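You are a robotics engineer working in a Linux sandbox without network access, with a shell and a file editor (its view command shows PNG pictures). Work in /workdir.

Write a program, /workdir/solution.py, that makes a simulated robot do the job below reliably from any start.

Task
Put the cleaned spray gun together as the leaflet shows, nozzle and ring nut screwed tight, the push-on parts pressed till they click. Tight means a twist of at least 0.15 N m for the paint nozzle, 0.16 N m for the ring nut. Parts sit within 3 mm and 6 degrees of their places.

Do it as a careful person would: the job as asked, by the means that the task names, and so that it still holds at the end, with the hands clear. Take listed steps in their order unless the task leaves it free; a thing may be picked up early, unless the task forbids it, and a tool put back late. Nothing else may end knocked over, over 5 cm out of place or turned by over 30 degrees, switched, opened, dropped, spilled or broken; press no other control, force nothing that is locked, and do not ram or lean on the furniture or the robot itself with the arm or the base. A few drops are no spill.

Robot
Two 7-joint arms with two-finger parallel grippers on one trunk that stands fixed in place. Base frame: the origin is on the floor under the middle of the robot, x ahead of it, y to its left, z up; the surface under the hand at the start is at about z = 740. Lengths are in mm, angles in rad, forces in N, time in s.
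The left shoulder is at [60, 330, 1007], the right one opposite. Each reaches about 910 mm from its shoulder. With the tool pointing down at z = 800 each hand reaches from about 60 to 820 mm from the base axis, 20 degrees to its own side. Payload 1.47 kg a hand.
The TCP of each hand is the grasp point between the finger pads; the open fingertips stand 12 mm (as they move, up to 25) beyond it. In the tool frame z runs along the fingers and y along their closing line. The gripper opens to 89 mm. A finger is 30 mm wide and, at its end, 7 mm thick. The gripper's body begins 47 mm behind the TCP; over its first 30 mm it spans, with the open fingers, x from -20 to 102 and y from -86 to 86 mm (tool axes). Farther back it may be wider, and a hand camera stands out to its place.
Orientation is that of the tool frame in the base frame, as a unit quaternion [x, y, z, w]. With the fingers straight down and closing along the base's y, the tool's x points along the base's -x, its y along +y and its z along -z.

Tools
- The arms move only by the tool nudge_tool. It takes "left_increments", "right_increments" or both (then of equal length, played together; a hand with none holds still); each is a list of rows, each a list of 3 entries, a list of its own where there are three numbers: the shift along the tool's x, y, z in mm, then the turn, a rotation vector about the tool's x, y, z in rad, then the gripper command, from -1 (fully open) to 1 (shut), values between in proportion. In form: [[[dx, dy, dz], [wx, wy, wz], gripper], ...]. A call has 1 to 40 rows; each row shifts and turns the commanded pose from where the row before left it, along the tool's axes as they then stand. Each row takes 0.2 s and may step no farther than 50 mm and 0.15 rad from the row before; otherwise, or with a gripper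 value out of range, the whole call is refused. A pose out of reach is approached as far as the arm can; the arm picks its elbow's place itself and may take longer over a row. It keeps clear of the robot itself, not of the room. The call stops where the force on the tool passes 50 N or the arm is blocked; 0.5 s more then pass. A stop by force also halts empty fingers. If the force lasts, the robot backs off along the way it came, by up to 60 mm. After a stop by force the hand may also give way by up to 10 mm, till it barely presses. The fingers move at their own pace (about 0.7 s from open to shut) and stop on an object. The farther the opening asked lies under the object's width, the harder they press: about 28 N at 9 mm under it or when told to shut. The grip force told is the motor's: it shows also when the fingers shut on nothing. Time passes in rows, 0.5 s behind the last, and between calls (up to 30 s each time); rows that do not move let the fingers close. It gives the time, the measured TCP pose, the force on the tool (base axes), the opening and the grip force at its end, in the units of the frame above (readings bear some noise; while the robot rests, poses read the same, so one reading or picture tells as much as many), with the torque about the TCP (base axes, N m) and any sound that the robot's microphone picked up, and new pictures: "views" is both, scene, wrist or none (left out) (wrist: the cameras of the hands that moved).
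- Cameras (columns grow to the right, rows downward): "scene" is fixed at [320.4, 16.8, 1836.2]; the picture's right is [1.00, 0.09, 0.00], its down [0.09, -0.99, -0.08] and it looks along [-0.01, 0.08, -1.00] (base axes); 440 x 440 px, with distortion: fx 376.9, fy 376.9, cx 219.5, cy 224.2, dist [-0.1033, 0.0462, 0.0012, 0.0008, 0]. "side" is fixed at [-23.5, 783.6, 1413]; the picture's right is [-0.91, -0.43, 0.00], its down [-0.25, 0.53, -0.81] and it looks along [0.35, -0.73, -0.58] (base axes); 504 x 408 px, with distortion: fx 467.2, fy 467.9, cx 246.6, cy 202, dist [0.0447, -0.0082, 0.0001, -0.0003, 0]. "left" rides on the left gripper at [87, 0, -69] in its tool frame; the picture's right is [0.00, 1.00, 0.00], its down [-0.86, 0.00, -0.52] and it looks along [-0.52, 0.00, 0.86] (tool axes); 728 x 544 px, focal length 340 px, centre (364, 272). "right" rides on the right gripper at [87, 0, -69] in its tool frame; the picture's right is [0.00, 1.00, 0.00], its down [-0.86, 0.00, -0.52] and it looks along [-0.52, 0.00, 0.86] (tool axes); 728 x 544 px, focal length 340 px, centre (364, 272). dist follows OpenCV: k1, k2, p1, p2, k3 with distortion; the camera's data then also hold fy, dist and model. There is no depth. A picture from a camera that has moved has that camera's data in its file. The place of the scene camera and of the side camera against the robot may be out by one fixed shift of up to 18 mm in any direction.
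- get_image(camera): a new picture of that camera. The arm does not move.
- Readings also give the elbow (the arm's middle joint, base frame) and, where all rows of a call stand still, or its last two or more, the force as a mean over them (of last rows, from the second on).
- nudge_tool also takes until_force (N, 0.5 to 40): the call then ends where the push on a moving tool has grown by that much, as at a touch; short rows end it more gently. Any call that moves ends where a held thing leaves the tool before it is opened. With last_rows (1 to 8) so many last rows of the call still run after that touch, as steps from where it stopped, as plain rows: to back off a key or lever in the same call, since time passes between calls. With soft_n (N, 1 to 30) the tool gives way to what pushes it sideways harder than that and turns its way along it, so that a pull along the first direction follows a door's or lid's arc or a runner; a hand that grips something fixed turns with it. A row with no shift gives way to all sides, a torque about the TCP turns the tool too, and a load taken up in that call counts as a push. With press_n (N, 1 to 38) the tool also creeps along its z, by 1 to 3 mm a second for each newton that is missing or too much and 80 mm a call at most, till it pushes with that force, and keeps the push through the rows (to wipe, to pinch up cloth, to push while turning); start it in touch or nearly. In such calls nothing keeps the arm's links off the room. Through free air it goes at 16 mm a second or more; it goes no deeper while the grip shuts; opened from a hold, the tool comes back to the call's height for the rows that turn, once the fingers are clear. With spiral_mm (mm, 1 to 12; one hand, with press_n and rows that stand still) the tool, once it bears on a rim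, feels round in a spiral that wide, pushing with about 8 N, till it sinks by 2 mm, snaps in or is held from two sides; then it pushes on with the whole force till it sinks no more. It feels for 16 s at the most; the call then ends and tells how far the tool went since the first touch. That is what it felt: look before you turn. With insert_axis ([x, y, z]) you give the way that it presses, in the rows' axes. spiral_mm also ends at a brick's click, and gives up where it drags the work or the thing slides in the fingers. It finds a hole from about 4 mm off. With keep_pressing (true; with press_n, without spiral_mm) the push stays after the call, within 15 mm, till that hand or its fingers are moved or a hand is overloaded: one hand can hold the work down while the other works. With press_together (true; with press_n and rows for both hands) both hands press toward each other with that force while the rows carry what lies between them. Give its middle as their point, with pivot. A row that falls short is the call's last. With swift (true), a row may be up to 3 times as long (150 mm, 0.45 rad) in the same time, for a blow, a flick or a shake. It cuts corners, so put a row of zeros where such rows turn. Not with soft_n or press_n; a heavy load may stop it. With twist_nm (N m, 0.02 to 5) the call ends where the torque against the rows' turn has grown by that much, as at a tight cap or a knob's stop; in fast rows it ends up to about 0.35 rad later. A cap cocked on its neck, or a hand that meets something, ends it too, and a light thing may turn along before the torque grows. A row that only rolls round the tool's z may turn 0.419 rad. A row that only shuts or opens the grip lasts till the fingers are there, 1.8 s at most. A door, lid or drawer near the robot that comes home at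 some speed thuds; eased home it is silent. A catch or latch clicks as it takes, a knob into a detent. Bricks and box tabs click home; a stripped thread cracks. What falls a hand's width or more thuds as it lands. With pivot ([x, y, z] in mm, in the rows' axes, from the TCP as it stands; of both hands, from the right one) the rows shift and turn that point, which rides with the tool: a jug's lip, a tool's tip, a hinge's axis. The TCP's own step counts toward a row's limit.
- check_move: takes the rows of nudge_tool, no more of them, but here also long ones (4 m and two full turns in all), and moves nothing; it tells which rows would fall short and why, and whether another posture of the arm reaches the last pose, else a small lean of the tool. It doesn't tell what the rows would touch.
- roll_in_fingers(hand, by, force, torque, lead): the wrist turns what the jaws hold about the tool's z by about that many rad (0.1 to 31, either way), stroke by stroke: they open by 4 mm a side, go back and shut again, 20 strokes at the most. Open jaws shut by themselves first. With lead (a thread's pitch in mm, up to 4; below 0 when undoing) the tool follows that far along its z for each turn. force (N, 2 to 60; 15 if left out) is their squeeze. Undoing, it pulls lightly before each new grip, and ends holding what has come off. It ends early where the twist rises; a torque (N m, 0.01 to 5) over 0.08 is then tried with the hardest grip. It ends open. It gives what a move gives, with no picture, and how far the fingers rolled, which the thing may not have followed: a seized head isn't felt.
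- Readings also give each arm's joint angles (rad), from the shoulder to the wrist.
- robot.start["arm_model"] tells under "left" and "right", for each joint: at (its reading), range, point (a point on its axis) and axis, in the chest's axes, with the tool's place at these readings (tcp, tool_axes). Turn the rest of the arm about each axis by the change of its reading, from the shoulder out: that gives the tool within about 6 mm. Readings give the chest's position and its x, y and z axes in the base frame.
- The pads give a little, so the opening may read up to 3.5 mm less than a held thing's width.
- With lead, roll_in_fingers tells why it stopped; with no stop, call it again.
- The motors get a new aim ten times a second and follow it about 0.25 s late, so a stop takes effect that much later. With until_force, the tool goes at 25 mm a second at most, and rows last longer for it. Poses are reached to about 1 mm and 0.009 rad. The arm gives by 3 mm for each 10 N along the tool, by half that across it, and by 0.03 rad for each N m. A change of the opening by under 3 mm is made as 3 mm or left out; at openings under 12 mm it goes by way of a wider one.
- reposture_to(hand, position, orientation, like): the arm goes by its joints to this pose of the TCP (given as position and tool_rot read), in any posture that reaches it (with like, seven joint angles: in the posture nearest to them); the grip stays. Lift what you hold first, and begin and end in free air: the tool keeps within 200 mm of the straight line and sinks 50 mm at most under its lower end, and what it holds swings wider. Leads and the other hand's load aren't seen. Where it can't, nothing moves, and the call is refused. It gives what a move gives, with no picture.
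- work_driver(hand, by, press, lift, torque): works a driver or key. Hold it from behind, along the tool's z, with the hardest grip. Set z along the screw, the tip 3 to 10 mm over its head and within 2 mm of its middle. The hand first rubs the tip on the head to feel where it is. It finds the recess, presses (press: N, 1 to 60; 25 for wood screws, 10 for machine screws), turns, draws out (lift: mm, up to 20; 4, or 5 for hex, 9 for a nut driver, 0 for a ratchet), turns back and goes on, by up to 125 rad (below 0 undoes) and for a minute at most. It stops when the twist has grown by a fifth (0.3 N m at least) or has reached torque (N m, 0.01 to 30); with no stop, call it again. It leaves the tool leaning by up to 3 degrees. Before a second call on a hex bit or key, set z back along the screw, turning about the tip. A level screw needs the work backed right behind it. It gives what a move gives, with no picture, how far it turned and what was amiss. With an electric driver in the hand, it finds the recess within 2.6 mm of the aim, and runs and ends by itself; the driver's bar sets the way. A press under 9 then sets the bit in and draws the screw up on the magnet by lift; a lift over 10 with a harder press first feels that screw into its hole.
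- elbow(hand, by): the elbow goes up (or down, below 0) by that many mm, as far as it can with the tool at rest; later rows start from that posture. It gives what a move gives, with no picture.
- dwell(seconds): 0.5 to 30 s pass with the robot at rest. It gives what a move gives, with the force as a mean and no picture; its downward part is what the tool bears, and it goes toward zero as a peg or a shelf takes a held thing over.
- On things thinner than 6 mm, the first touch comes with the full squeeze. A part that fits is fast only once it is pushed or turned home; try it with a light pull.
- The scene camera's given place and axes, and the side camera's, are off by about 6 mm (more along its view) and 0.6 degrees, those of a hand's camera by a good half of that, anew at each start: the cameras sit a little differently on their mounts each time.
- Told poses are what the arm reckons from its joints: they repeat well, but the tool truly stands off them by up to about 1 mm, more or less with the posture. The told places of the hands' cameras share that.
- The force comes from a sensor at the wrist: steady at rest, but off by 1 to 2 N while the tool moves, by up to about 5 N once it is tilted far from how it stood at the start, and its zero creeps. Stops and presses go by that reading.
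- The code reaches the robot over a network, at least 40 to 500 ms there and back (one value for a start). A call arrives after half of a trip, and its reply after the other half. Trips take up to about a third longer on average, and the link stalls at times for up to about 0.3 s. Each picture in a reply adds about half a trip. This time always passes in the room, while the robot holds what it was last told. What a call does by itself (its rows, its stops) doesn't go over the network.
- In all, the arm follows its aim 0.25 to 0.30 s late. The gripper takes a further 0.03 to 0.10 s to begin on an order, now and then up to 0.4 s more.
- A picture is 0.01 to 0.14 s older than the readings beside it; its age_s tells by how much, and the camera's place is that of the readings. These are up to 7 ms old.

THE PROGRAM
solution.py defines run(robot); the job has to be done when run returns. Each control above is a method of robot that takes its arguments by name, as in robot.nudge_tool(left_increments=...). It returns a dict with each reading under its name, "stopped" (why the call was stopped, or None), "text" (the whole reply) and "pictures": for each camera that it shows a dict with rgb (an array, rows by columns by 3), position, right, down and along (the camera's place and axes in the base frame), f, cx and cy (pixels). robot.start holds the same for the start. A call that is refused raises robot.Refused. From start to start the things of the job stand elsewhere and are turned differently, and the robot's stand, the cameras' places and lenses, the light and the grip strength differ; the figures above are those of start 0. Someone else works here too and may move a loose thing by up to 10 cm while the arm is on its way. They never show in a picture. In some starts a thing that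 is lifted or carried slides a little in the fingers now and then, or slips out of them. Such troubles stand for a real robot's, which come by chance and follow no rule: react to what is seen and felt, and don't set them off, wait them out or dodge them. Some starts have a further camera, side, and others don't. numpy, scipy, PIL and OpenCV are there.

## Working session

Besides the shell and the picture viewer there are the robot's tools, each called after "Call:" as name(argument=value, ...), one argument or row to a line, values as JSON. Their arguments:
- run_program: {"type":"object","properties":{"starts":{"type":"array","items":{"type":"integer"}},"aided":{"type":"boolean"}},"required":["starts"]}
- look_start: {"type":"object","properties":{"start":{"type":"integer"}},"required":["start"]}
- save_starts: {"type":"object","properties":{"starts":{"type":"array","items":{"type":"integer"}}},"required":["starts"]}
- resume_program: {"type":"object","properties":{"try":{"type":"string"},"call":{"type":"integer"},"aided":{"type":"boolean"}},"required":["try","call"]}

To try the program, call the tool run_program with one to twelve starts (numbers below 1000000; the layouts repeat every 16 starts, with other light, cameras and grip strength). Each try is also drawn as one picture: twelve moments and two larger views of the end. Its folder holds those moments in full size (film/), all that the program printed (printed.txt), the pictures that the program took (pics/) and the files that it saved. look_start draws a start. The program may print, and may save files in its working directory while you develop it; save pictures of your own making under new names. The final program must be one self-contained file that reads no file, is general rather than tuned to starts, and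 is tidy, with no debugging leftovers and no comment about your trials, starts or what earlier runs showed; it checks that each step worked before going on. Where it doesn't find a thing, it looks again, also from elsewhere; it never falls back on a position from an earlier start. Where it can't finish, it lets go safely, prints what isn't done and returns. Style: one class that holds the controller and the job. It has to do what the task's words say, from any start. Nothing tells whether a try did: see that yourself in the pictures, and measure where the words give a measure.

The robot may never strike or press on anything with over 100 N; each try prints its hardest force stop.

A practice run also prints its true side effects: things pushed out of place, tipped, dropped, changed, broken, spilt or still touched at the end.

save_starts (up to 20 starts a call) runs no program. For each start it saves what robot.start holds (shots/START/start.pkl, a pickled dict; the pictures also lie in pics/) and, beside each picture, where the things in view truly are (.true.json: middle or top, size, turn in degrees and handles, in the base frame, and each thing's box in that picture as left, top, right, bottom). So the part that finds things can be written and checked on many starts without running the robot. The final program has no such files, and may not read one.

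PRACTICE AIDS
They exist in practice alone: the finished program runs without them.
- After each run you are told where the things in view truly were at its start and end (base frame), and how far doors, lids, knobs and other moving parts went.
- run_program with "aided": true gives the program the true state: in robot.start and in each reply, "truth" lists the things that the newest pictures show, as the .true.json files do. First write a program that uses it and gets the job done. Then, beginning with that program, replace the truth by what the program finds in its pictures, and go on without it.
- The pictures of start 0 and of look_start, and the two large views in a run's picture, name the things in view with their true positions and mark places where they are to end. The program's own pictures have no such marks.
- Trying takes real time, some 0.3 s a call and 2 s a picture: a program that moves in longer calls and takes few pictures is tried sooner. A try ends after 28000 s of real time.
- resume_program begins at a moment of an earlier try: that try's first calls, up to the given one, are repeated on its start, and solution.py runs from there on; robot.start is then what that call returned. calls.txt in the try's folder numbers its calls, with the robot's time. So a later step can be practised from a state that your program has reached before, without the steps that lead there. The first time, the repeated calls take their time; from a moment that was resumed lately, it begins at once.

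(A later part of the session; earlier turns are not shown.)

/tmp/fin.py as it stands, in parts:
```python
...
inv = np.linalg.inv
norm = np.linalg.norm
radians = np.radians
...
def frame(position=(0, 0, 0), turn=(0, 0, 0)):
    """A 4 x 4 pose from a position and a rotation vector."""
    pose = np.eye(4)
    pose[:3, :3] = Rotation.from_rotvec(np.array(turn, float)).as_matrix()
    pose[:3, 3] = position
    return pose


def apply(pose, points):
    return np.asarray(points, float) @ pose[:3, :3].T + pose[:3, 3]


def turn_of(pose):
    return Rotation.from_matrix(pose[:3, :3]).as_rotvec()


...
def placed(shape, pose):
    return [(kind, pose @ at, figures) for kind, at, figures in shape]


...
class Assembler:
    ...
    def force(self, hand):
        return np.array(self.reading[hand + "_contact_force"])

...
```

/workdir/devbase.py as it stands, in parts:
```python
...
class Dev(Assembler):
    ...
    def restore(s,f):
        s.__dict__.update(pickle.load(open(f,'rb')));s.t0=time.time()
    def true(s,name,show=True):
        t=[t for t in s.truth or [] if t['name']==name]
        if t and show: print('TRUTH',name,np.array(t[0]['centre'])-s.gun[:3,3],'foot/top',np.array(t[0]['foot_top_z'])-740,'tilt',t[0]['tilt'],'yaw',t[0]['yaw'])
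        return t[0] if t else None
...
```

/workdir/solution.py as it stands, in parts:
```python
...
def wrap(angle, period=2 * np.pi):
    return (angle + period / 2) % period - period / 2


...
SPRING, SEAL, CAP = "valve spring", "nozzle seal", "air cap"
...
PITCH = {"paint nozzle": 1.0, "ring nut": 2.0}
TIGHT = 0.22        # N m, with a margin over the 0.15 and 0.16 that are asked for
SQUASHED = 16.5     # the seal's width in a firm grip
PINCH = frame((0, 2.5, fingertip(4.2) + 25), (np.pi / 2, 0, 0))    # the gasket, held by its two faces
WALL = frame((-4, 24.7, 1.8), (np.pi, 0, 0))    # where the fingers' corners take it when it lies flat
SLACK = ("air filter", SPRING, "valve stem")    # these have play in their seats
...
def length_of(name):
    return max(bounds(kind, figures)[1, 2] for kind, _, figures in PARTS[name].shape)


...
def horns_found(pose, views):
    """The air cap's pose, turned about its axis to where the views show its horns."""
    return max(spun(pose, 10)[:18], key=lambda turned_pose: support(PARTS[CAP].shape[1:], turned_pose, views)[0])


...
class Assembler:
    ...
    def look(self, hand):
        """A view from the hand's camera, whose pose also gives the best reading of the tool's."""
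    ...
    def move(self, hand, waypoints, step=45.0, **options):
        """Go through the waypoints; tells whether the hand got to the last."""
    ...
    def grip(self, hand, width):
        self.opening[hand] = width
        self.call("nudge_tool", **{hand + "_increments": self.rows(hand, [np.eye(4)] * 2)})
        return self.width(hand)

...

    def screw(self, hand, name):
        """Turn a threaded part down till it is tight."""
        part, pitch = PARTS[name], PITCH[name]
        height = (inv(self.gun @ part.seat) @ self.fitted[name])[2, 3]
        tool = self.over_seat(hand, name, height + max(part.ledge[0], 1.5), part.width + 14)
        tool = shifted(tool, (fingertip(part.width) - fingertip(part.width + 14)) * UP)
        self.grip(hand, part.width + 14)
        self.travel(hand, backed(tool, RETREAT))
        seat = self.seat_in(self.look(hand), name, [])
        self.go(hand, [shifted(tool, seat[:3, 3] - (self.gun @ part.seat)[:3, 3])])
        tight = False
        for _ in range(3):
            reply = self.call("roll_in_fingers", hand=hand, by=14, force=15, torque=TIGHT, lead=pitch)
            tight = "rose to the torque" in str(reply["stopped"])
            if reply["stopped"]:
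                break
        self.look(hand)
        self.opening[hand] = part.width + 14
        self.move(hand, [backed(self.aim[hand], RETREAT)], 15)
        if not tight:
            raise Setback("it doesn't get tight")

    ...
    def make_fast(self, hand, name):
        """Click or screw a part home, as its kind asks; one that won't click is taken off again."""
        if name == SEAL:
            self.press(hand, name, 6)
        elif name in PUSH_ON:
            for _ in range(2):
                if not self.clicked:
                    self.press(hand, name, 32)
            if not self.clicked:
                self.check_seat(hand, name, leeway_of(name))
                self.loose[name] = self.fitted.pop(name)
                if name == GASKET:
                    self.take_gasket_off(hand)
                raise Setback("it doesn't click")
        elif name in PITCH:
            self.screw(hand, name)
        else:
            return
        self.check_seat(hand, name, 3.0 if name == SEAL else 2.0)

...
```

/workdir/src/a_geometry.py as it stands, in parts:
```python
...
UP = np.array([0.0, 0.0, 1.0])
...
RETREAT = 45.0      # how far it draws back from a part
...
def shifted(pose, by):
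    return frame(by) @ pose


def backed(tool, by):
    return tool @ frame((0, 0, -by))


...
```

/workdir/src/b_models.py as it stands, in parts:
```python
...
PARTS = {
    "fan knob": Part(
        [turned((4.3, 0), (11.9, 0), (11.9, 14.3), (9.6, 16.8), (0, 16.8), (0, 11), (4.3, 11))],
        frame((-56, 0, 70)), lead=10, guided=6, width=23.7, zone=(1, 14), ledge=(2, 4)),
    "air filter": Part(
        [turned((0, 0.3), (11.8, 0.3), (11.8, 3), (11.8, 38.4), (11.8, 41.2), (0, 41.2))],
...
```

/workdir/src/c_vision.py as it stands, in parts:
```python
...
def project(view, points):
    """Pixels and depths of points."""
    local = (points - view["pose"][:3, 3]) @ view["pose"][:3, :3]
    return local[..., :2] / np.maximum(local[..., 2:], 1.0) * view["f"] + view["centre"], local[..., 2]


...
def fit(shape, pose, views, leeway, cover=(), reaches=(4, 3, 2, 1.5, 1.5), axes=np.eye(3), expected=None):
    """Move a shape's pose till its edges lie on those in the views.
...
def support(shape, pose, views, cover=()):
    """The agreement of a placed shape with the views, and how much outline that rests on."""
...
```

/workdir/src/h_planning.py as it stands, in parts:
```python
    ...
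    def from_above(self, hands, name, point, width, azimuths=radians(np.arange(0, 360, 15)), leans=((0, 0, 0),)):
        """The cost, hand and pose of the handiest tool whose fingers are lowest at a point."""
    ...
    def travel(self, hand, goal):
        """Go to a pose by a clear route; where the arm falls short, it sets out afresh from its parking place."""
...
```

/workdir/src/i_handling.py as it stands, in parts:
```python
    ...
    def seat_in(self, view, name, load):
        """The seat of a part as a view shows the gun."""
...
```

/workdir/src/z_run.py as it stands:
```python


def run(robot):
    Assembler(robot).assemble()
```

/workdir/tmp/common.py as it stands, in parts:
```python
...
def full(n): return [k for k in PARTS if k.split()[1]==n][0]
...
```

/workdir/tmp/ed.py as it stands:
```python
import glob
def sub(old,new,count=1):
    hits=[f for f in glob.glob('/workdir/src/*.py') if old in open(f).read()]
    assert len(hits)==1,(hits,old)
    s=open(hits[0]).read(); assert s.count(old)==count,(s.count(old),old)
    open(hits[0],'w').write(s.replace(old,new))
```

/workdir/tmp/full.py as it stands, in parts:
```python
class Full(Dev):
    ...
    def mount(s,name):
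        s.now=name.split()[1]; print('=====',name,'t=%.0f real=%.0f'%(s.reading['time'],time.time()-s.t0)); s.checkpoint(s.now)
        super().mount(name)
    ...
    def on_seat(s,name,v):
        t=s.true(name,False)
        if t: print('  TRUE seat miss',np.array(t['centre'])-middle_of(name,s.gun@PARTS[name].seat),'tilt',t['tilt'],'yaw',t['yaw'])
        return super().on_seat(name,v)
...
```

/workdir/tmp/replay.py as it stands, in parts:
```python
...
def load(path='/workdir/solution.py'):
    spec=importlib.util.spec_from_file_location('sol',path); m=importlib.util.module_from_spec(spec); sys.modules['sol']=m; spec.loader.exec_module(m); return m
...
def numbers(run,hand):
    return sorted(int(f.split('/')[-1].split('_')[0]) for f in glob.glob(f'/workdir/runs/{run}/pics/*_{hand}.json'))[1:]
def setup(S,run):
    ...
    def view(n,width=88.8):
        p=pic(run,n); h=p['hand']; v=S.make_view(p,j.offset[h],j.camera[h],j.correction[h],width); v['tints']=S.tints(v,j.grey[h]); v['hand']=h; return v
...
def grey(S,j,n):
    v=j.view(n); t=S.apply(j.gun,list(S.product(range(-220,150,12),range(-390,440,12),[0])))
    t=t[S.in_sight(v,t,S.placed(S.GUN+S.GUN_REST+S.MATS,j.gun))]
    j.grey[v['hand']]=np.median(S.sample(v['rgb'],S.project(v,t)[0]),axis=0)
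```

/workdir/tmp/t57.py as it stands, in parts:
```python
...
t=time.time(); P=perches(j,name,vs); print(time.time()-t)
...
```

```bash
cd /workdir && cat > tmp/capyaw.py <<'E'
exec(open('/workdir/tmp/replay.py').read())
S=load()
for run in sys.argv[1:]:
    j=setup(S,run); print(run,'gun',j.gun[:3,3],'yaw',np.degrees(S.turn_of(j.gun)[2]))
    for n in ('fan knob','air filter','filter cover'): j.fitted[n]=j.gun@S.PARTS[n].seat
    seat0=j.gun@S.PARTS[S.CAP].seat
    ns=sorted(numbers(run,'left')+numbers(run,'right'))
    for n in ns[-62:]:
        v=j.view(n); top=S.apply(seat0,35*S.UP); d=np.linalg.norm(v['pose'][:3,3]-top)
        if d>230: continue
        px=S.project(v,top[None])[0][0]
        if not(30<px[0]<700 and 30<px[1]<520): continue
        horns=S.PARTS[S.CAP].shape[1:]
        seat=j.seat_in(v,S.CAP,S.placed(S.PARTS[S.CAP].shape,seat0))
        best=[]
        for y0 in (-6,0,6):
            p=S.fit(S.PARTS[S.CAP].shape,seat@S.frame(turn=np.radians(y0)*S.UP),[v],(1,1,1,0.01,0.01,0.2),[],axes=seat[:3,:3])
            best.append((S.support(horns,p,[v])[0],np.degrees(S.turn_of(S.inv(seat)@p)[2]),(S.inv(seat)@p)[:3,3]))
        b=max(best,key=lambda t:t[0])
        if b[0]>0.25: print('  ',n,v['hand'],'dist %.0f'%d,'cam',np.round(v['pose'][:3,3]-top),'horns %.2f yaw %.1f'%b[:2],b[2],[round(t[1],1) for t in best])
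E
(python3 tmp/capyaw.py 096_start149 096_start169 > tmp/cy1.txt 2>&1 & python3 tmp/capyaw.py 096_start167 096_start161 > tmp/cy2.txt 2>&1; wait); cat tmp/cy1.txt tmp/cy2.txt; grep -n "def fit" -A42 src/c_vision.py | cut -d- -f2-
```

```text
096_start149 gun [427.11 -39.81 740.98] yaw 0.10630789128385909
   505 right dist 102 cam [82. 15. 59.] horns 0.25 yaw -1.5 [-0.76  0.86 -0.25] [np.float64(-1.9), np.float64(-2.0), np.float64(-1.5)]
   508 right dist 130 cam [82. 14. 99.] horns 0.40 yaw -1.7 [-0.65  0.52  0.33] [np.float64(-1.7), np.float64(-1.7), np.float64(-1.6)]
   536 left dist 95 cam [ 61. -54.  48.] horns 0.27 yaw -4.4 [-0.13  0.01 -0.41] [np.float64(-4.4), np.float64(-3.0), np.float64(6.5)]
   539 left dist 124 cam [ 61. -54.  93.] horns 0.31 yaw -4.7 [-0.24  0.02 -0.09] [np.float64(-4.7), np.float64(-2.8), np.float64(-2.7)]
   543 left dist 123 cam [ 62. -55.  92.] horns 0.28 yaw -4.3 [-0.45 -0.22  0.01] [np.float64(-4.3), np.float64(-3.8), np.float64(-2.4)]
   548 left dist 92 cam [-76. -30.  42.] horns 0.47 yaw -4.7 [-0.29  0.9   0.08] [np.float64(-5.7), np.float64(-4.7), np.float64(3.1)]
   550 left dist 119 cam [-75. -30.  87.] horns 0.36 yaw -5.2 [-0.19  0.66  0.4 ] [np.float64(-5.4), np.float64(-5.2), np.float64(4.2)]
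   579 right dist 143 cam [ 83. -80.  84.] horns 0.39 yaw -5.2 [ 0.07 -0.17  0.14] [np.float64(-5.2), np.float64(-4.6), np.float64(4.6)]
096_start169 gun [473.63  59.78 740.76] yaw 0.04959406037523317
   542 left dist 118 cam [ 96. -51.  46.] horns 0.33 yaw 2.3 [-0.49 -0.79 -0.2 ] [np.float64(2.2), np.float64(2.2), np.float64(2.3)]
   545 left dist 149 cam [106. -56.  89.] horns 0.40 yaw 3.5 [-0.6  -0.64 -0.1 ] [np.float64(2.8), np.float64(3.5), np.float64(4.0)]
   573 left dist 130 cam [ 77. -46.  94.] horns 0.28 yaw 4.8 [ 0.19 -0.18  0.49] [np.float64(4.4), np.float64(4.8), np.float64(5.8)]
   577 left dist 128 cam [ 77. -44.  93.] horns 0.33 yaw 5.7 [ 0.22 -0.12  0.46] [np.float64(5.7), np.float64(5.7), np.float64(6.4)]
   582 left dist 99 cam [-77. -47.  41.] horns 0.31 yaw 3.4 [ 0.05  0.28 -0.59] [np.float64(-6.8), np.float64(2.5), np.float64(3.4)]
   584 left dist 126 cam [-78. -48.  86.] horns 0.36 yaw 3.6 [-0.06  0.4   0.2 ] [np.float64(3.6), np.float64(3.6), np.float64(3.7)]
   610 right dist 125 cam [ 85. -78.  49.] horns 0.35 yaw 3.4 [-0.53 -0.81  0.7 ] [np.float64(2.6), np.float64(3.4), np.float64(5.7)]
   613 right dist 148 cam [ 84. -77.  94.] horns 0.44 yaw 4.4 [ 1.    0.24 -0.27] [np.float64(1.9), np.float64(4.2), np.float64(4.4)]
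096_start167 gun [472.98 109.36 740.05] yaw 0.06349149372144264
   498 left dist 115 cam [ 74. -49.  72.] horns 0.32 yaw 1.1 [-0.55 -0.31 -0.87] [np.float64(-1.6), np.float64(-0.2), np.float64(1.1)]
   501 left dist 146 cam [ 74. -49. 115.] horns 0.28 yaw 1.1 [-0.85 -0.67  0.56] [np.float64(-0.7), np.float64(1.1), np.float64(1.7)]
   505 left dist 201 cam [ 74. 110. 151.] horns 0.48 yaw 1.7 [-0.38 -0.92 -0.07] [np.float64(-7.4), np.float64(1.7), np.float64(1.9)]
   526 left dist 105 cam [ 63. -61.  57.] horns 0.28 yaw 0.6 [-0.56 -0.46  0.17] [np.float64(0.3), np.float64(0.6), np.float64(1.4)]
   529 left dist 134 cam [ 63. -61. 102.] horns 0.25 yaw 5.2 [-0.15 -0.47 -0.2 ] [np.float64(5.1), np.float64(5.2), np.float64(5.4)]
   539 left dist 99 cam [ 78. -40.  45.] horns 0.34 yaw 3.1 [ 0.14 -0.49 -0.03] [np.float64(3.1), np.float64(3.1), np.float64(3.2)]
   541 left dist 126 cam [ 78. -40.  90.] horns 0.30 yaw 4.8 [ 0.08 -0.4   0.4 ] [np.float64(1.6), np.float64(4.8), np.float64(5.0)]
   566 right dist 130 cam [ 91. -81.  45.] horns 0.45 yaw 2.9 [ 0.02 -0.52  0.25] [np.float64(-4.6), np.float64(2.9), np.float64(2.9)]
   569 right dist 151 cam [ 90. -80.  91.] horns 0.47 yaw 3.6 [ 0.09 -0.24  0.39] [np.float64(3.6), np.float64(3.6), np.float64(3.7)]
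096_start161 gun [524.25  11.57 739.91] yaw 0.02596623187861905
   585 left dist 113 cam [ 73. -51.  70.] horns 0.37 yaw 0.8 [-0.11 -0.44 -0.17] [np.float64(0.8), np.float64(0.9), np.float64(1.0)]
   588 left dist 143 cam [ 73. -52. 112.] horns 0.32 yaw 1.0 [-0.25 -0.36  0.34] [np.float64(0.8), np.float64(1.0), np.float64(1.3)]
   615 right dist 105 cam [65. 66. 50.] horns 0.33 yaw -0.2 [ 0.22 -0.53  0.4 ] [np.float64(-0.2), np.float64(-0.2), np.float64(-0.2)]
   619 right dist 133 cam [66. 65. 95.] horns 0.35 yaw 0.1 [ 0.25 -0.24  0.  ] [np.float64(0.0), np.float64(0.1), np.float64(0.1)]
   623 right dist 132 cam [80. 47. 94.] horns 0.38 yaw 0.3 [-0.05 -0.19  0.21] [np.float64(0.2), np.float64(0.3), np.float64(0.3)]
   628 right dist 103 cam [79. 51. 44.] horns 0.28 yaw 0.3 [ 0.68 -1.12  0.14] [np.float64(0.2), np.float64(0.3), np.float64(0.3)]
   630 right dist 130 cam [78. 51. 89.] horns 0.40 yaw 0.2 [ 0.25 -0.41  0.23] [np.float64(0.0), np.float64(0.2), np.float64(0.2)]
   654 right dist 134 cam [ 93. -82.  49.] horns 0.46 yaw -0.4 [ 0.11 -0.37  0.35] [np.float64(-0.4), np.float64(-0.3), np.float64(-0.3)]
   657 right dist 155 cam [ 93. -81.  93.] horns 0.41 yaw 0.6 [-0.03 -0.22  0.37] [np.float64(0.5), np.float64(0.6), np.float64(0.6)]
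87:def fit(shape, pose, views, leeway, cover=(), reaches=(4, 3, 2, 1.5, 1.5), axes=np.eye(3), expected=None):
    """Move a shape's pose till its edges lie on those in the views.

    leeway: how far, along and about the axes, the pose may plausibly lie from the expected one (mm, rad).
    """
    expected = pose if expected is None else expected
    middle = np.mean([apply(at, bounds(kind, figures).mean(0)) for kind, at, figures in shape[:1]], 0)
    stiffness = 1 / np.array(leeway, float) ** 2
    for reach in reaches:
        centre = apply(pose, middle)
        rows, misses, weights = [], [], []
        for view in views:
            points, pixels, normals, weight = outline(view, placed(shape, pose), cover)
            if len(points) < 8:
                continue
            offset, clearness = nearest_edges(view, pixels, normals, reach)
            camera = view["pose"][:3, :3]
            depth = project(view, points)[1][:, None]
            pull = (view["f"] * normals @ camera[:, :2].T
                    - np.outer(((pixels - view["centre"]) * normals).sum(1), camera[:, 2])) / depth
            rows.append(np.hstack([pull @ axes, np.cross(points - centre, pull) @ axes]))
            misses.append(offset)
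            weights.append(weight * clearness)
        if not rows:
            break
        rows, misses, weights = np.vstack(rows), np.concatenate(misses), np.concatenate(weights)
        gone = np.concatenate([(centre - apply(expected, middle)) @ axes, turn_of(pose @ inv(expected)) @ axes])
        change = np.zeros(6)
        for _ in range(5):
            trust = weights / (1 + ((misses - rows @ change) / (0.3 * reach)) ** 2) / (0.5 + 0.5 * reach)
            change = np.linalg.solve(rows.T @ (rows * trust[:, None]) + np.diag(stiffness),
                                     rows.T @ (trust * misses) - stiffness * gone)
        pose = frame(centre + axes @ change[:3], axes @ change[3:]) @ shifted(pose, -centre)
    return pose


def support(shape, pose, views, cover=()):
    """The agreement of a placed shape with the views, and how much outline that rests on."""
    total = amount = 0.0
    for view in views:
        _, pixels, normals, weights = outline(view, placed(shape, pose), cover)
        if len(pixels):
            total += agreement(view, pixels, normals, weights) * weights.sum()
```

```bash
cd /workdir && cp -r src src_bak16 && cat tmp/sealoff.py; echo ------; cat tmp/full.py; echo ------; cat devbase.py; echo -----; grep -n "def from_above" -A22 src/h_planning.py | cut -d- -f2-; grep -n "def cover" -A10 src/*.py | cut -d- -f3-; grep -n "def fingertip\b" -A6 src/*.py | cut -d- -f3-; cat build.py
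```

```text
exec(open('/workdir/tmp/full.py').read().split('def run(')[0])
class T(Full):
    first=True
    def take(s,name,*a):
        super().take(name,*a)
        if name==SEAL and s.first: s.first=False; s.tries=0
def run(robot):
    j=T(robot)
    try:
        j.restore('/workdir/runs/094_start157/my/ck_seal.ck'); j.reading=dict(robot.start); j.done=list(j.fitted)
        j.mount(SEAL)
    except Exception: traceback.print_exc(file=sys.stdout)
    print('END t=%.0f real=%.0f'%(j.reading['time'],time.time()-j.t0))
    sys.stdout=j.out
    print([l.strip()[:90] for l in open('log.txt') if l.startswith(('SETBACK','END','Traceback'))])
------
class Full(Dev):
    def cmp(s,name,pose,tag):
        t=s.true(name,False)
        if t: print('  CMP',tag,name,'err',middle_of(name,pose)-t['centre'],'tilt est %.1f true %.1f'%(np.degrees(angle_between(pose[:3,2],UP)),t['tilt']))
    def mount(s,name):
        s.now=name.split()[1]; print('=====',name,'t=%.0f real=%.0f'%(s.reading['time'],time.time()-s.t0)); s.checkpoint(s.now)
        super().mount(name)
    def plan_pick(s,name,aside=False):
        t=time.time(); r=super().plan_pick(name,aside)
        if r is None: print("  plan: none %.1fs"%(time.time()-t)); return r
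        h,tool,held,direct=r
        print('  plan',name,h,'direct',direct,'lean %.0f az %.0f'%(lean_of(tool),np.degrees(lean_and_azimuth(tool)[1])),'held',held[:3,3],held[:3,2],'%.1fs'%(time.time()-t)); return r
    def close_on(s,h,name,held):
        s.cmp(name,s.loose[name],'located'); super().close_on(h,name,held); s.cmp(name,s.tool(h)@s.hold.pose,'gripped w=%.1f s0=%.2f'%(s.width(h),s.hold.score))
    def held_in(s,v):
        old=s.hold; p=super().held_in(v)
        if s.hold is not old: print('  SLID',(s.hold.pose-old.pose)[:3,3],'%.1f deg'%np.degrees(angle_between(s.hold.pose[:3,2],old.pose[:3,2])))
        s.cmp(s.hold.name,p,'held w=%.1f s0=%.2f'%(s.width(s.hand),s.hold.score)); return p
    def on_seat(s,name,v):
        t=s.true(name,False)
        if t: print('  TRUE seat miss',np.array(t['centre'])-middle_of(name,s.gun@PARTS[name].seat),'tilt',t['tilt'],'yaw',t['yaw'])
        return super().on_seat(name,v)
    def search(s):
        if s.strayed: print('  SEARCH',list(s.strayed))
        super().search()
    def set_up(s):
        super().set_up(); print('gun',s.gun[:3,3],turn_of(s.gun)*1000,'offset',s.offset['right'],'leaflet',bool(s.leaflet))
def run(robot):
    j=Full(robot)
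    try:
        if RESUME:
            j.restore(RESUME[0]); j.reading=dict(robot.start); j.done=list(j.fitted)
            if 'grey' not in pickle.load(open(RESUME[0],'rb')): j.grey={'left':np.float32([160,162,160]),'right':np.float32([155,150,137])}
            for name in PARTS:
                if name not in j.done and name.split()[1] not in RESUME[1:]: j.mount(name); j.done.append(name)
                elif name not in j.done: break
            j.stand_clear()
        else: j.assemble()
    except Exception: traceback.print_exc(file=sys.stdout)
    print('END t=%.0f real=%.0f'%(j.reading['time'],time.time()-j.t0))
    sys.stdout=j.out
    L=[l.strip()[:90] for l in open('log.txt') if l.startswith(('SETBACK','Stopped','The spray','END','Traceback'))]
    print(' | '.join(dict.fromkeys(L)).replace('SETBACK ','')[-500:])
RESUME=None
------
import os,pickle,sys,time,traceback
np.set_printoptions(suppress=True,precision=2,linewidth=200)
class Dev(Assembler):
    n=0; calls=0; verbose=True
    def __init__(s,robot):
        s.out=sys.stdout; sys.stdout=open('log.txt','w',buffering=1); os.makedirs('my',exist_ok=True); s.t0=time.time()
        robot.start.setdefault('arm_model',None)
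        super().__init__(robot)
    def look(s,hand,tag=''):
        v=super().look(hand); p=s.reading['pictures'][hand]; s.truth=s.reading.get('truth'); s.n+=1
        q=dict(p); q['rgb']=None
        tag=tag or '_'+sys._getframe(1).f_code.co_name+'_'+getattr(s,'now','')
        name=f'my/{s.n:03d}{tag}'
        cv2.imwrite(name+'.png',np.asarray(p['rgb'])[:,:,::-1])
        pickle.dump(dict(pic=q,truth=s.truth,hand=hand,width=s.width(hand),offset=s.offset[hand],camera=s.camera[hand],correction=s.correction[hand],gun=s.gun,tool=s.tool(hand),loose=dict(s.loose),fitted=dict(s.fitted),held=tuple(s.hold) if s.hold else None,leaflet=s.leaflet,grey=s.grey[hand]),open(name+'.pkl','wb'))
        if s.verbose: print('look',hand,name,'bias',s.bias[hand])
        v['n']=s.n
        return v
    def call(s,name,**k):
        r=super().call(name,**k); s.calls+=1
        if name not in('get_image',):
            import re
            extra=[l for l in r['text'].split('\n') if not re.match(r'(time|left|right|chest|stops so far)[ _:]',l) and l.strip()]
            if extra: print('   >>',name,' | '.join(extra)[:400])
        return r
    def reachable(s,h,w):
        s.calls+=1; ok=super().reachable(h,w)
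        if not ok: print('unreachable',h,[(p[:3,3].round().tolist(),np.degrees(lean_and_azimuth(p)[1]).round()) for p in w[-3:]])
        return ok
    def checkpoint(s,name):
        s.call('dwell',seconds=0.5)
        pickle.dump({k:v for k,v in s.__dict__.items() if k not in('robot','out','reading')},open(f'my/ck_{name}.ck','wb'));print('CHECKPOINT',name,s.calls,s.reading['time'])
    def restore(s,f):
        s.__dict__.update(pickle.load(open(f,'rb')));s.t0=time.time()
    def true(s,name,show=True):
        t=[t for t in s.truth or [] if t['name']==name]
        if t and show: print('TRUTH',name,np.array(t[0]['centre'])-s.gun[:3,3],'foot/top',np.array(t[0]['foot_top_z'])-740,'tilt',t[0]['tilt'],'yaw',t[0]['yaw'])
        return t[0] if t else None
    def move(s,h,w,*a,**k):
        ok=super().move(h,w,*a,**k)
        if s.verbose or not ok: print('move',h,ok,w[-1][:3,3],s.tool(h)[:3,3]-w[-1][:3,3],s.force(h),k or '',s.reading['stopped'] or '',s.reading[h+'_joint angles'] if not ok else '')
        return ok
    def grip(s,h,w):
        r=super().grip(h,w)
        if s.verbose: print('grip',h,round(w,1),r,s.reading[h+'_grasp_force'],s.force(h))
        return r
-----
162:    def from_above(self, hands, name, point, width, azimuths=radians(np.arange(0, 360, 15)), leans=((0, 0, 0),)):
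        """The cost, hand and pose of the handiest tool whose fingers are lowest at a point."""
        tools = []
        for azimuth, lean in product(azimuths, leans):
            tool = frame(turn=lean) @ pointing_down((0, 0, 0), azimuth)
            tips = apply(tool, fingertip_edges(width))
            tools.append((0, shifted(tool, point - tips[tips[:, 2] < tips[:, 2].min() + 1].mean(0))))
        return self.handiest(hands, name, tools, width)

    def any_grip(self, name):
        """The cost, hand and pose for carrying a part into the open: from above if it stands, else by its ends."""
        pose, floor, width = self.loose[name], packed(self.floor()), length_of(name) + 10
        if abs(pose[2, 2]) > 0.98 and name not in (SEAL, GASKET):
            point = apply(pose, np.mean(PARTS[name].zone) * UP) - 3 * UP
            return self.from_above(HANDS, name, point, PARTS[name].width + 10)
        if abs(pose[2, 2]) > 0.3 or width > OPEN:
            return np.inf, None, None
        along = np.arctan2(pose[1, 2], pose[0, 2])
        tips = np.vstack([fingertip_edges(length_of(name)), fingertip_edges(width)])
        places = np.array(list(product(range(-22, 23), [0], range(-8, 5))))
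        outside = norm(np.maximum(np.stack([abs(places[:, 0]) - 11, 4 - places[:, 2]]), 0), axis=0)
        order = [i for i in np.argsort(outside) if outside[i] < radius_of(name) + 1]
        tools = []
src/g_finding.py:4:    def cover(self, without=None):
        """What may hide a part."""
        shape = placed(GUN + GUN_REST[1:] + HOLDERS, self.gun)
        for name, pose in {**self.loose, **self.fitted}.items():
            if name != without:
                shape += placed(PARTS[name].shape, pose)
        return shape

    def in_holder(self, name, pose):
        if name not in IN_HOLDER:
            return False
src/a_geometry.py:256:def fingertip(width):
    """How far the fingertips stand beyond the TCP; they swing on links of 55 mm."""
    return np.sqrt(55.0 ** 2 - (width / 2 - 8.9) ** 2) - 30.0


def fingers(width, margin=0.0):
    """Pads, their backs and the links, in the tool frame."""
import glob,sys
src=''.join(open(f).read() for f in sorted(glob.glob('/workdir/src/[a-y]_*.py')))
if len(sys.argv)>1: src+='\n\n'+open('/workdir/devbase.py').read()+open(sys.argv[1]).read()
else: src=''.join(l for l in src.splitlines(True) if not l.strip().startswith("print('"))+open('/workdir/src/z_run.py').read()
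open('/workdir/solution.py','w').write(src); compile(src,'s','exec'); print(src.count('\n'),'lines')
```

```bash
cd /workdir && for s in 149 167 169; do echo $s; grep -n "roll_in" runs/096_start$s/calls.txt | cut -d: -f2; n=$(grep roll_in runs/096_start$s/calls.txt | tail -3 | awk '{print $1}' | tr '\n' ' '); done; awk '$1>=525 && $1<=548' runs/096_start149/calls.txt | tr '\n' ';'; echo; awk '$1>=515 && $1<=538' runs/096_start167/calls.txt | tr '\n' ';'; echo;  awk '$1>=558 && $1<=582' runs/096_start169/calls.txt | tr '\n' ';'
```

```text
149
402 641.8 s roll_in_fingers
403 675.6 s roll_in_fingers
497 878.7 s roll_in_fingers
498 904.1 s roll_in_fingers
167
396 739.6 s roll_in_fingers
397 775.0 s roll_in_fingers
486 965.8 s roll_in_fingers
487 999.4 s roll_in_fingers
169
418 915.5 s roll_in_fingers
419 950.4 s roll_in_fingers
525 1209.8 s roll_in_fingers
526 1235.8 s roll_in_fingers
525 936.9 s nudge_tool;526 937.0 s get_image;527 938.2 s nudge_tool;528 939.5 s nudge_tool;529 939.7 s get_image;530 941.2 s nudge_tool;531 945.0 s nudge_tool;532 945.1 s get_image;533 949.5 s nudge_tool;534 950.3 s nudge_tool;535 951.1 s nudge_tool;536 951.9 s nudge_tool;537 952.6 s nudge_tool;538 953.4 s nudge_tool;539 954.2 s nudge_tool;540 955.0 s nudge_tool;541 956.0 s nudge_tool;542 957.0 s nudge_tool;543 958.4 s nudge_tool;544 959.1 s nudge_tool;545 959.2 s get_image;546 960.0 s check_move;547 964.0 s nudge_tool;548 965.2 s nudge_tool;
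515 1034.3 s nudge_tool;516 1035.6 s nudge_tool;517 1035.8 s get_image;518 1037.5 s nudge_tool;519 1041.4 s nudge_tool;520 1041.6 s get_image;521 1046.4 s nudge_tool;522 1047.3 s nudge_tool;523 1048.2 s nudge_tool;524 1049.1 s nudge_tool;525 1050.0 s nudge_tool;526 1050.9 s nudge_tool;527 1051.8 s nudge_tool;528 1052.8 s nudge_tool;529 1053.9 s nudge_tool;530 1055.0 s nudge_tool;531 1056.5 s nudge_tool;532 1057.4 s nudge_tool;533 1057.6 s get_image;534 1058.3 s check_move;535 1062.8 s nudge_tool;536 1064.1 s nudge_tool;537 1064.3 s get_image;538 1066.0 s nudge_tool;
558 1288.9 s nudge_tool;559 1293.1 s nudge_tool;560 1293.6 s get_image;561 1298.3 s nudge_tool;562 1299.6 s nudge_tool;563 1300.8 s nudge_tool;564 1302.1 s nudge_tool;565 1303.3 s nudge_tool;566 1304.5 s nudge_tool;567 1305.7 s nudge_tool;568 1306.9 s nudge_tool;569 1308.4 s nudge_tool;570 1309.8 s nudge_tool;571 1311.7 s nudge_tool;572 1313.0 s nudge_tool;573 1313.5 s get_image;574 1314.9 s check_move;575 1319.7 s nudge_tool;576 1321.3 s nudge_tool;577 1321.8 s get_image;578 1324.0 s nudge_tool;579 1328.9 s nudge_tool;580 1329.4 s get_image;581 1332.4 s nudge_tool;582 1332.9 s get_image;
```

```bash
cd /workdir && awk '$1>=486 && $1<=498' runs/096_start149/calls.txt | tr '\n' ';'; echo; awk '$1>=474 && $1<=487' runs/096_start167/calls.txt | tr '\n' ';'; echo;  awk '$1>=514 && $1<=526' runs/096_start169/calls.txt | tr '\n' ';'; echo; grep -n "def handiest" -A14 src/h_planning.py | cut -d- -f2-; grep -n "def pointing_down" -A8 src/a_geometry.py | cut -d- -f2-
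cd tmp && cat > e_cap.py <<'E'
from ed import sub
sub('''    def screw(self, hand, name):
''','''    def cap_turn(self, view):
        """The air cap's seat as a view shows it, and how far the cap is turned on it."""
        shape, cover = PARTS[CAP].shape, self.cover(CAP)
        seat = self.seat_in(view, CAP, [])
        poses = [fit(shape, seat @ frame(turn=turn * UP), [view], (1, 1, 1, 0.01, 0.01, 0.2), cover, axes=seat[:3, :3])
                 for turn in radians([-12, -6, 0, 6, 12])]
        return seat, turn_of(inv(seat) @ max(poses, key=lambda pose: support(shape[1:], pose, [view])[0]))[2]

    def square_cap(self, hand):
        """If the ring nut has carried the air cap round, turn it back by shutting the fingers on its horns."""
        for _ in range(2):
            seat, turn = self.cap_turn(self.look(hand))
            print('   cap turn %.1f' % np.degrees(turn))
            if abs(turn) < radians(2):
                return
            along = np.arctan2(seat[1, 0], seat[0, 0])
            tool = self.from_above([hand], CAP, apply(seat, 33 * UP), HORNS, (along, along + np.pi))[2]
            self.grip(hand, HORNS + 16)
            self.travel(hand, backed(tool, RETREAT))
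            tool = shifted(tool, self.seat_in(self.look(hand), CAP, [])[:3, 3] - seat[:3, 3])
            if self.move(hand, [tool], 4, until_force=3):
                self.grip(hand, HORNS - 2)
                self.grip(hand, HORNS + 16)
            self.move(hand, [backed(self.aim[hand], RETREAT)], 15)

    def screw(self, hand, name):
''')
sub('''        elif name in PITCH:
            self.screw(hand, name)
''','''        elif name in PITCH:
            if CAP in self.fitted:
                self.square_cap(hand)
            self.screw(hand, name)
''')
sub('''SQUASHED = 16.5     # the seal's width in a firm grip
''','''SQUASHED = 16.5     # the seal's width in a firm grip
HORNS = 7.5         # the thickness of the air cap's horns
''')
E
python3 e_cap.py; cd ..; python3 build.py; awk 'length>120' solution.py
```

```text
486 815.2 s get_image;487 820.5 s nudge_tool;488 820.5 s get_image;489 821.8 s nudge_tool;490 823.0 s nudge_tool;491 823.0 s get_image;492 823.5 s check_move;493 824.5 s nudge_tool;494 825.7 s nudge_tool;495 825.8 s get_image;496 827.0 s nudge_tool;497 878.7 s roll_in_fingers;498 904.1 s roll_in_fingers;
474 890.5 s nudge_tool;475 899.2 s nudge_tool;476 904.7 s nudge_tool;477 904.8 s get_image;478 906.2 s nudge_tool;479 907.7 s nudge_tool;480 907.9 s get_image;481 908.5 s check_move;482 909.6 s nudge_tool;483 911.6 s nudge_tool;484 911.9 s get_image;485 913.2 s nudge_tool;486 965.8 s roll_in_fingers;487 999.4 s roll_in_fingers;
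514 1140.9 s nudge_tool;515 1146.8 s nudge_tool;516 1147.3 s get_image;517 1149.3 s nudge_tool;518 1150.9 s nudge_tool;519 1151.4 s get_image;520 1152.7 s check_move;521 1154.1 s nudge_tool;522 1155.7 s nudge_tool;523 1156.2 s get_image;524 1158.2 s nudge_tool;525 1209.8 s roll_in_fingers;526 1235.8 s roll_in_fingers;
147:    def handiest(self, hands, name, tools, width):
        """The cost, hand and pose of the best of some (cost, tool pose) pairs that is in reach."""
        solids, floor = packed(self.obstacles(name)), packed(self.floor())
        options = []
        for cost, tool in tools:
            cost += min(crowding(clearance(solids, [shifted(tool, 3 * UP)], width)), 99)
            cost += 99 * (clearance(floor, [shifted(tool, UP)], width) < 0)
            options += [(cost + self.awkwardness(hand, tool), hand, tool) for hand in hands]
        options.sort(key=lambda option: option[0])
        for cost, hand, tool in options[:12]:
            self.take_over(hand)
            if cost > 50 or self.reachable(hand, [raised(tool, HIGH), tool]):
                return cost, hand, tool
        return min(options, key=lambda option: option[0], default=(np.inf, None, None))

90:def pointing_down(position, azimuth, lean=0.0):
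    """A tool pose with the camera on the side of the azimuth; a positive lean raises the camera."""
    return frame(position, (0, 0, azimuth)) @ frame(turn=(np.pi, 0, 0)) @ frame(turn=(0, lean, 0))


def lean_and_azimuth(tool):
    lean = swing(-UP, tool[:3, 2])
    side = (frame(turn=-lean) @ tool)[:3, 0]
    return lean, np.arctan2(side[1], side[0])
2295 lines
```

```bash
cd /workdir && cat > tmp/mkck.py <<'E'
exec(open('/workdir/tmp/replay.py').read())
S=load()
for run,n,g in (('096_start149',539,None),('096_start167',529,None),('096_start169',573,None)):
    j=setup(S,run)
    for h in ('left','right'): grey(S,j,numbers(run,h)[12])
    for name in S.PARTS:
        if name=='ring nut': break
        j.fitted[name]=j.gun@S.PARTS[name].seat
    v=j.view(n,62.4)
    p,s,seat=j.on_seat('ring nut',[v]); j.fitted['ring nut']=p
    print(run,j.grey,s,(S.inv(seat)@p)[:3,3],'cap turn',np.degrees(j.cap_turn(v)[1]))
    d={k:getattr(j,k) for k in ('gun','camera','correction','offset','grey','fitted')}
    d['hand']=v['hand']; d['parked']={'right' if v['hand']=='left' else 'left'}; d['opening']={'left':62.4,'right':88.8}
    pickle.dump(d,open(f'/workdir/tmp/ck_{run[-3:]}.ck','wb'))
E
python3 tmp/mkck.py
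cat > tmp/captest.py <<'E'
exec(open('/workdir/tmp/full.py').read().split('def run(')[0])
class T(Full):
    def cap_turn(s,v):
        r=super().cap_turn(v); t=s.true(CAP,False)
        print('CAPTURN est %.1f'%np.degrees(r[1]),'true',t and (t['yaw'],t['centre'],t['tilt'])); return r
    def grip(s,h,w):
        r=super().grip(h,w)
        if w<7: print('CAPGRIP',r,s.reading[h+'_grasp_force'],s.force(h))
        return r
def run(robot):
    j=T(robot)
    try:
        x,y,_=robot.start['left_position']
        k=min(((np.hypot(x-a,y-b),n) for n,a,b in (('149',425,-40),('167',475,110),('169',475,60))))[1]
        j.restore(f'/workdir/tmp/ck_{k}.ck'); j.reading=dict(robot.start); j.done=list(j.fitted)[:-1]
        j.look('left'); j.mount('ring nut'); j.cap_turn(j.look(j.hand))
    except Exception: traceback.print_exc(file=sys.stdout)
    print('END t=%.0f real=%.0f'%(j.reading['time'],time.time()-j.t0))
    sys.stdout=j.out
    print([l.strip()[:120] for l in open('log.txt') if l.startswith(('SETBACK','END','Traceback','CAP'))])
E
python3 build.py tmp/captest.py
```

```text
096_start149 {'left': array([166.93, 166.88, 163.95], dtype=float32), 'right': array([143.86, 141.23, 132.92], dtype=float32)} 0.5424096368473422 [-0.38  0.22  5.69] cap turn -4.7227441829046155
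096_start167 {'left': array([152.58, 155.1 , 150.48], dtype=float32), 'right': array([166.46, 165.11, 150.58], dtype=float32)} 0.4997193138079554 [-0.18  0.5   5.91] cap turn 3.2925417684429954
096_start169 {'left': array([154.87, 157.52, 155.44], dtype=float32), 'right': array([142.73, 144.98, 137.56], dtype=float32)} 0.5198556358042392 [-0.15  0.21  5.98] cap turn 4.629642511021279
2370 lines
```

Call:
resume_program(
  try="096_start149",
  call=491,
  aided=true,
)

```text
start 149: the program ran to its end; ended at 922 s after 27 calls; force stops 0; side effects: none; picture: runs/097_start149/film.png
truly, at the start (base frame, mm): valve spring middle [581.0, 214.0, 758.0], turned -71.0 degrees; valve stem middle [524.0, -15.0, 766.0], turned -122.0 degrees; nozzle seal middle [275.0, 240.0, 757.0], turned -90.0 degrees; air baffle middle [347.0, 16.0, 746.0], turned -17.0 degrees; air cap middle [319.0, -85.0, 761.0], turned 138.0 degrees; air filter middle [268.0, 5.0, 761.0], turned -103.0 degrees; paint nozzle middle [325.0, -175.0, 754.0], turned 62.0 degrees; ring nut middle [472.0, 169.0, 760.0], turned -173.0 degrees; filter cover middle [630.0, 263.0, 750.0], turned 102.0 degrees; fan knob middle [313.0, 143.0, 754.0], turned -61.0 degrees; cup gasket middle [473.0, -317.0, 775.0], turned -180.0 degrees; suction tube middle [364.0, -310.0, 763.0], turned 0.0 degrees; tube strainer middle [281.0, -314.0, 764.0], turned 180.0 degrees; leaflet middle [727.0, -85.0, 873.0], turned -76.0 degrees
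truly, at the end (base frame, mm): valve spring middle [424.0, -40.0, 863.0], turned -111.0 degrees; valve stem middle [425.0, -40.0, 882.0], turned -166.0 degrees; nozzle seal middle [426.0, -40.0, 867.0], turned -122.0 degrees; air baffle middle [425.0, -41.0, 871.0], turned -115.0 degrees; air cap middle [425.0, -40.0, 898.0], turned 123.0 degrees; air filter middle [425.0, 20.0, 811.0], turned -87.0 degrees; paint nozzle middle [425.0, -40.0, 890.0], turned 69.0 degrees; ring nut middle [425.0, -40.0, 872.0], turned 163.0 degrees; filter cover middle [425.0, 20.0, 827.0], turned 42.0 degrees; fan knob middle [369.0, -40.0, 819.0], turned -61.0 degrees; cup gasket middle [473.0, -317.0, 775.0], turned -180.0 degrees; suction tube middle [364.0, -310.0, 763.0], turned 0.0 degrees; tube strainer middle [281.0, -314.0, 764.0], turned 180.0 degrees; leaflet middle [727.0, -85.0, 873.0], turned -76.0 degrees
['CAPTURN est -4.2 true (85.0, [425.0, -40.0, 898.0], 0)', 'CAPTURN est -11.0 true (123.0, [425.0, -39.0, 898.0], 0)', 'CAPTURN est 10.8 true (123.0, [425.0, -40.0, 898.0], 0)', 'END t=922 real=45']
```

```bash
cd /workdir && cat runs/097_start149/log.txt | cut -c1-260; ls runs/097_start149/my; python3 - <<'E'
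from PIL import Image
import glob
fs=sorted(glob.glob('/workdir/runs/097_start149/my/*.png'))[:6]
m=Image.new('RGB',(485*3,362*2))
for i,f in enumerate(fs): m.paste(Image.open(f).resize((485,362)),(485*(i%3),362*(i//3)))
m.save('/workdir/tmp/o.png')
E
```

```text
look left my/001_run_ bias [ 1.98 -0.03 -0.16]
===== ring nut t=823 real=1
CHECKPOINT nut 2 824.4
look left my/002_square_cap_nut bias [ 1.87 -0.02 -0.04]
CAPTURN est -4.2 true (85.0, [425.0, -40.0, 898.0], 0)
   cap turn -4.2
grip left 23.5 24.1 0.0 [ 0.6 -0.8  0. ]
move left True [427.81 -39.54 980.69] [ 0.06 -0.98  0.67] [ 0.  -0.5  0.5]   
look left my/003_square_cap_nut bias [ 2.    0.19 -0.17]
   >> nudge_tool stopped in row 12 (left hand): the force on the tool changed by as much as was asked; the commanded pose now lies on the row's line, as far along as the tool got
move left False [427.83 -39.96 935.74] [ 0.48 -0.25  8.09] [ 0.3 -0.5  1. ] {'until_force': 3} stopped in row 12 (left hand): the force on the tool changed by as much as was asked; the commanded pose now lies on the row's line, as far along as the tool got [0.
move left True [428.43 -40.21 988.83] [-0.63  0.5  -0.1 ] [ 0.5 -0.6  0.3]   
look left my/004_square_cap_nut bias [2.18 0.15 0.02]
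CAPTURN est -11.0 true (123.0, [425.0, -39.0, 898.0], 0)
   cap turn -11.0
grip left 23.5 24.1 0.1 [ 0.3 -0.6  0.3]
move left True [428.06 -39.86 980.74] [ 0.01 -0.19 -0.41] [ 0.3 -0.5  0.5]   
look left my/005_square_cap_nut bias [1.92 0.36 0.24]
   >> nudge_tool stopped in row 12 (left hand): the force on the tool changed by as much as was asked; the commanded pose now lies on the row's line, as far along as the tool got
move left False [427.44 -39.81 935.74] [ 0.89 -0.52  8.51] [ 0.6 -0.1  0.5] {'until_force': 3} stopped in row 12 (left hand): the force on the tool changed by as much as was asked; the commanded pose now lies on the row's line, as far along as the tool got [0.
move left True [428.45 -40.34 989.24] [-0.63  0.7  -0.3 ] [ 0.5 -0.8  0.6]   
grip left 67.4 67.2 0.0 [ 0.5 -0.3  0.2]
move left True [427.11 -39.81 936.17] [-0.38  0.47  0.07] [ 0.4 -0.5  0.2]   
look left my/006_screw_nut bias [1.76 0.26 0.12]
move left True [427.62 -39.47 891.12] [-0.36 -0.27  0.41] [ 0.4 -0.6  1.4]   
   >> roll_in_fingers fingers rolled: 13.998 | strokes: 6
   >> roll_in_fingers fingers rolled: 4.171 | strokes: 4 | stopped: the twist at the wrist rose to the torque asked for
look left my/007_screw_nut bias [1.97 0.11 0.61]
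move left True [426.96 -40.96 932.4 ] [0.01 0.57 0.61] [ 0.2 -0.6  0.1]   
look left my/008_check_seat_nut bias [ 1.92 -0.4   0.33]
  TRUE seat miss [-2.11 -0.19  0.27] tilt 0 yaw 163.0
  seat ring nut score 0.59 height -0.1 tilt 0.5 [ 0.26 -0.06] yaw 0.0
look left my/009_run_nut bias [ 1.98 -0.36 -0.  ]
CAPTURN est 10.8 true (123.0, [425.0, -40.0, 898.0], 0)
END t=922 real=45
001_run_.pkl
001_run_.png
002_square_cap_nut.pkl
002_square_cap_nut.png
003_square_cap_nut.pkl
003_square_cap_nut.png
004_square_cap_nut.pkl
004_square_cap_nut.png
005_square_cap_nut.pkl
005_square_cap_nut.png
006_screw_nut.pkl
006_screw_nut.png
007_screw_nut.pkl
007_screw_nut.png
008_check_seat_nut.pkl
008_check_seat_nut.png
009_run_nut.pkl
009_run_nut.png
ck_nut.ck
```

View /workdir/tmp/o.png

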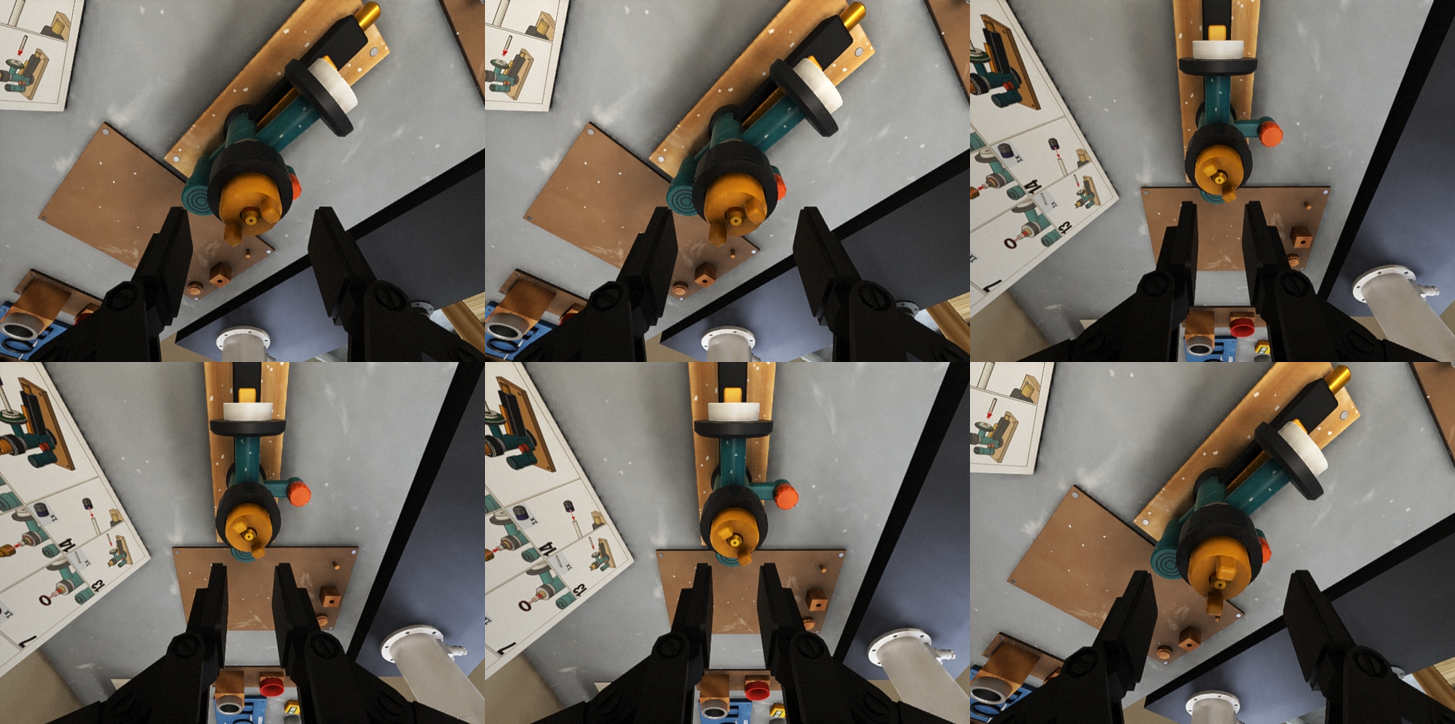

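```bash
cd /workdir/tmp && cat > e_cap2.py <<'E'
from ed import sub
sub('''        poses = [fit(shape, seat @ frame(turn=turn * UP), [view], (1, 1, 1, 0.01, 0.01, 0.2), cover, axes=seat[:3, :3])
                 for turn in radians([-12, -6, 0, 6, 12])]
        return seat, turn_of(inv(seat) @ max(poses, key=lambda pose: support(shape[1:], pose, [view])[0]))[2]
''','''        starts = [horns_found(seat, [view])] + [seat @ frame(turn=turn * UP) for turn in radians([-6, 0, 6])]
        poses = [fit(shape, start, [view], (1, 1, 1, 0.01, 0.01, 0.2), cover, axes=seat[:3, :3]) for start in starts]
        best = inv(seat) @ max(poses, key=lambda pose: support(shape[1:], pose, [view])[0])
        return seat, wrap(np.arctan2(best[1, 0], best[0, 0]), np.pi)
''')
sub('''            along = np.arctan2(seat[1, 0], seat[0, 0])
            tool = self.from_above([hand], CAP, apply(seat, 33 * UP), HORNS, (along, along + np.pi))[2]
            self.grip(hand, HORNS + 16)
            self.travel(hand, backed(tool, RETREAT))
''','''            along, width = np.arctan2(seat[1, 0], seat[0, 0]), PARTS[CAP].width + 9
            over_nozzle = apply(self.gun @ PARTS[NOZZLE].seat, (length_of(NOZZLE) + 1.5) * UP)
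            tool = self.from_above([hand], CAP, over_nozzle, HORNS, (along, along + np.pi))[2]
            self.travel(hand, backed(tool, RETREAT))
            self.grip(hand, width)
''')
sub('''                self.grip(hand, HORNS + 16)
            self.move''','''                self.grip(hand, width)
            self.move''')
sub('''SPRING, SEAL, CAP = "valve spring", "nozzle seal", "air cap"
''','''SPRING, SEAL, NOZZLE, CAP = "valve spring", "nozzle seal", "paint nozzle", "air cap"
''')
E
python3 e_cap2.py; cd ..; grep -n "NOZZLE" src/*.py | head; grep -n "def cap_turn" -A28 src/i_handling.py | cut -d- -f2-; python3 build.py; awk 'length>120' solution.py; python3 build.py tmp/captest.py
```

```text
src/b_models.py:98:SPRING, SEAL, NOZZLE, CAP = "valve spring", "nozzle seal", "paint nozzle", "air cap"
src/i_handling.py:459:            over_nozzle = apply(self.gun @ PARTS[NOZZLE].seat, (length_of(NOZZLE) + 1.5) * UP)
442:    def cap_turn(self, view):
        """The air cap's seat as a view shows it, and how far the cap is turned on it."""
        shape, cover = PARTS[CAP].shape, self.cover(CAP)
        seat = self.seat_in(view, CAP, [])
        starts = [horns_found(seat, [view])] + [seat @ frame(turn=turn * UP) for turn in radians([-6, 0, 6])]
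        poses = [fit(shape, start, [view], (1, 1, 1, 0.01, 0.01, 0.2), cover, axes=seat[:3, :3]) for start in starts]
        best = inv(seat) @ max(poses, key=lambda pose: support(shape[1:], pose, [view])[0])
        return seat, wrap(np.arctan2(best[1, 0], best[0, 0]), np.pi)

    def square_cap(self, hand):
        """If the ring nut has carried the air cap round, turn it back by shutting the fingers on its horns."""
        for _ in range(2):
            seat, turn = self.cap_turn(self.look(hand))
            print('   cap turn %.1f' % np.degrees(turn))
            if abs(turn) < radians(2):
                return
            along, width = np.arctan2(seat[1, 0], seat[0, 0]), PARTS[CAP].width + 9
            over_nozzle = apply(self.gun @ PARTS[NOZZLE].seat, (length_of(NOZZLE) + 1.5) * UP)
            tool = self.from_above([hand], CAP, over_nozzle, HORNS, (along, along + np.pi))[2]
            self.travel(hand, backed(tool, RETREAT))
            self.grip(hand, width)
            tool = shifted(tool, self.seat_in(self.look(hand), CAP, [])[:3, 3] - seat[:3, 3])
            if self.move(hand, [tool], 4, until_force=3):
                self.grip(hand, HORNS - 2)
                self.grip(hand, width)
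            self.move(hand, [backed(self.aim[hand], RETREAT)], 15)

    def screw(self, hand, name):
        """Turn a threaded part down till it is tight."""
2297 lines
2372 lines
```

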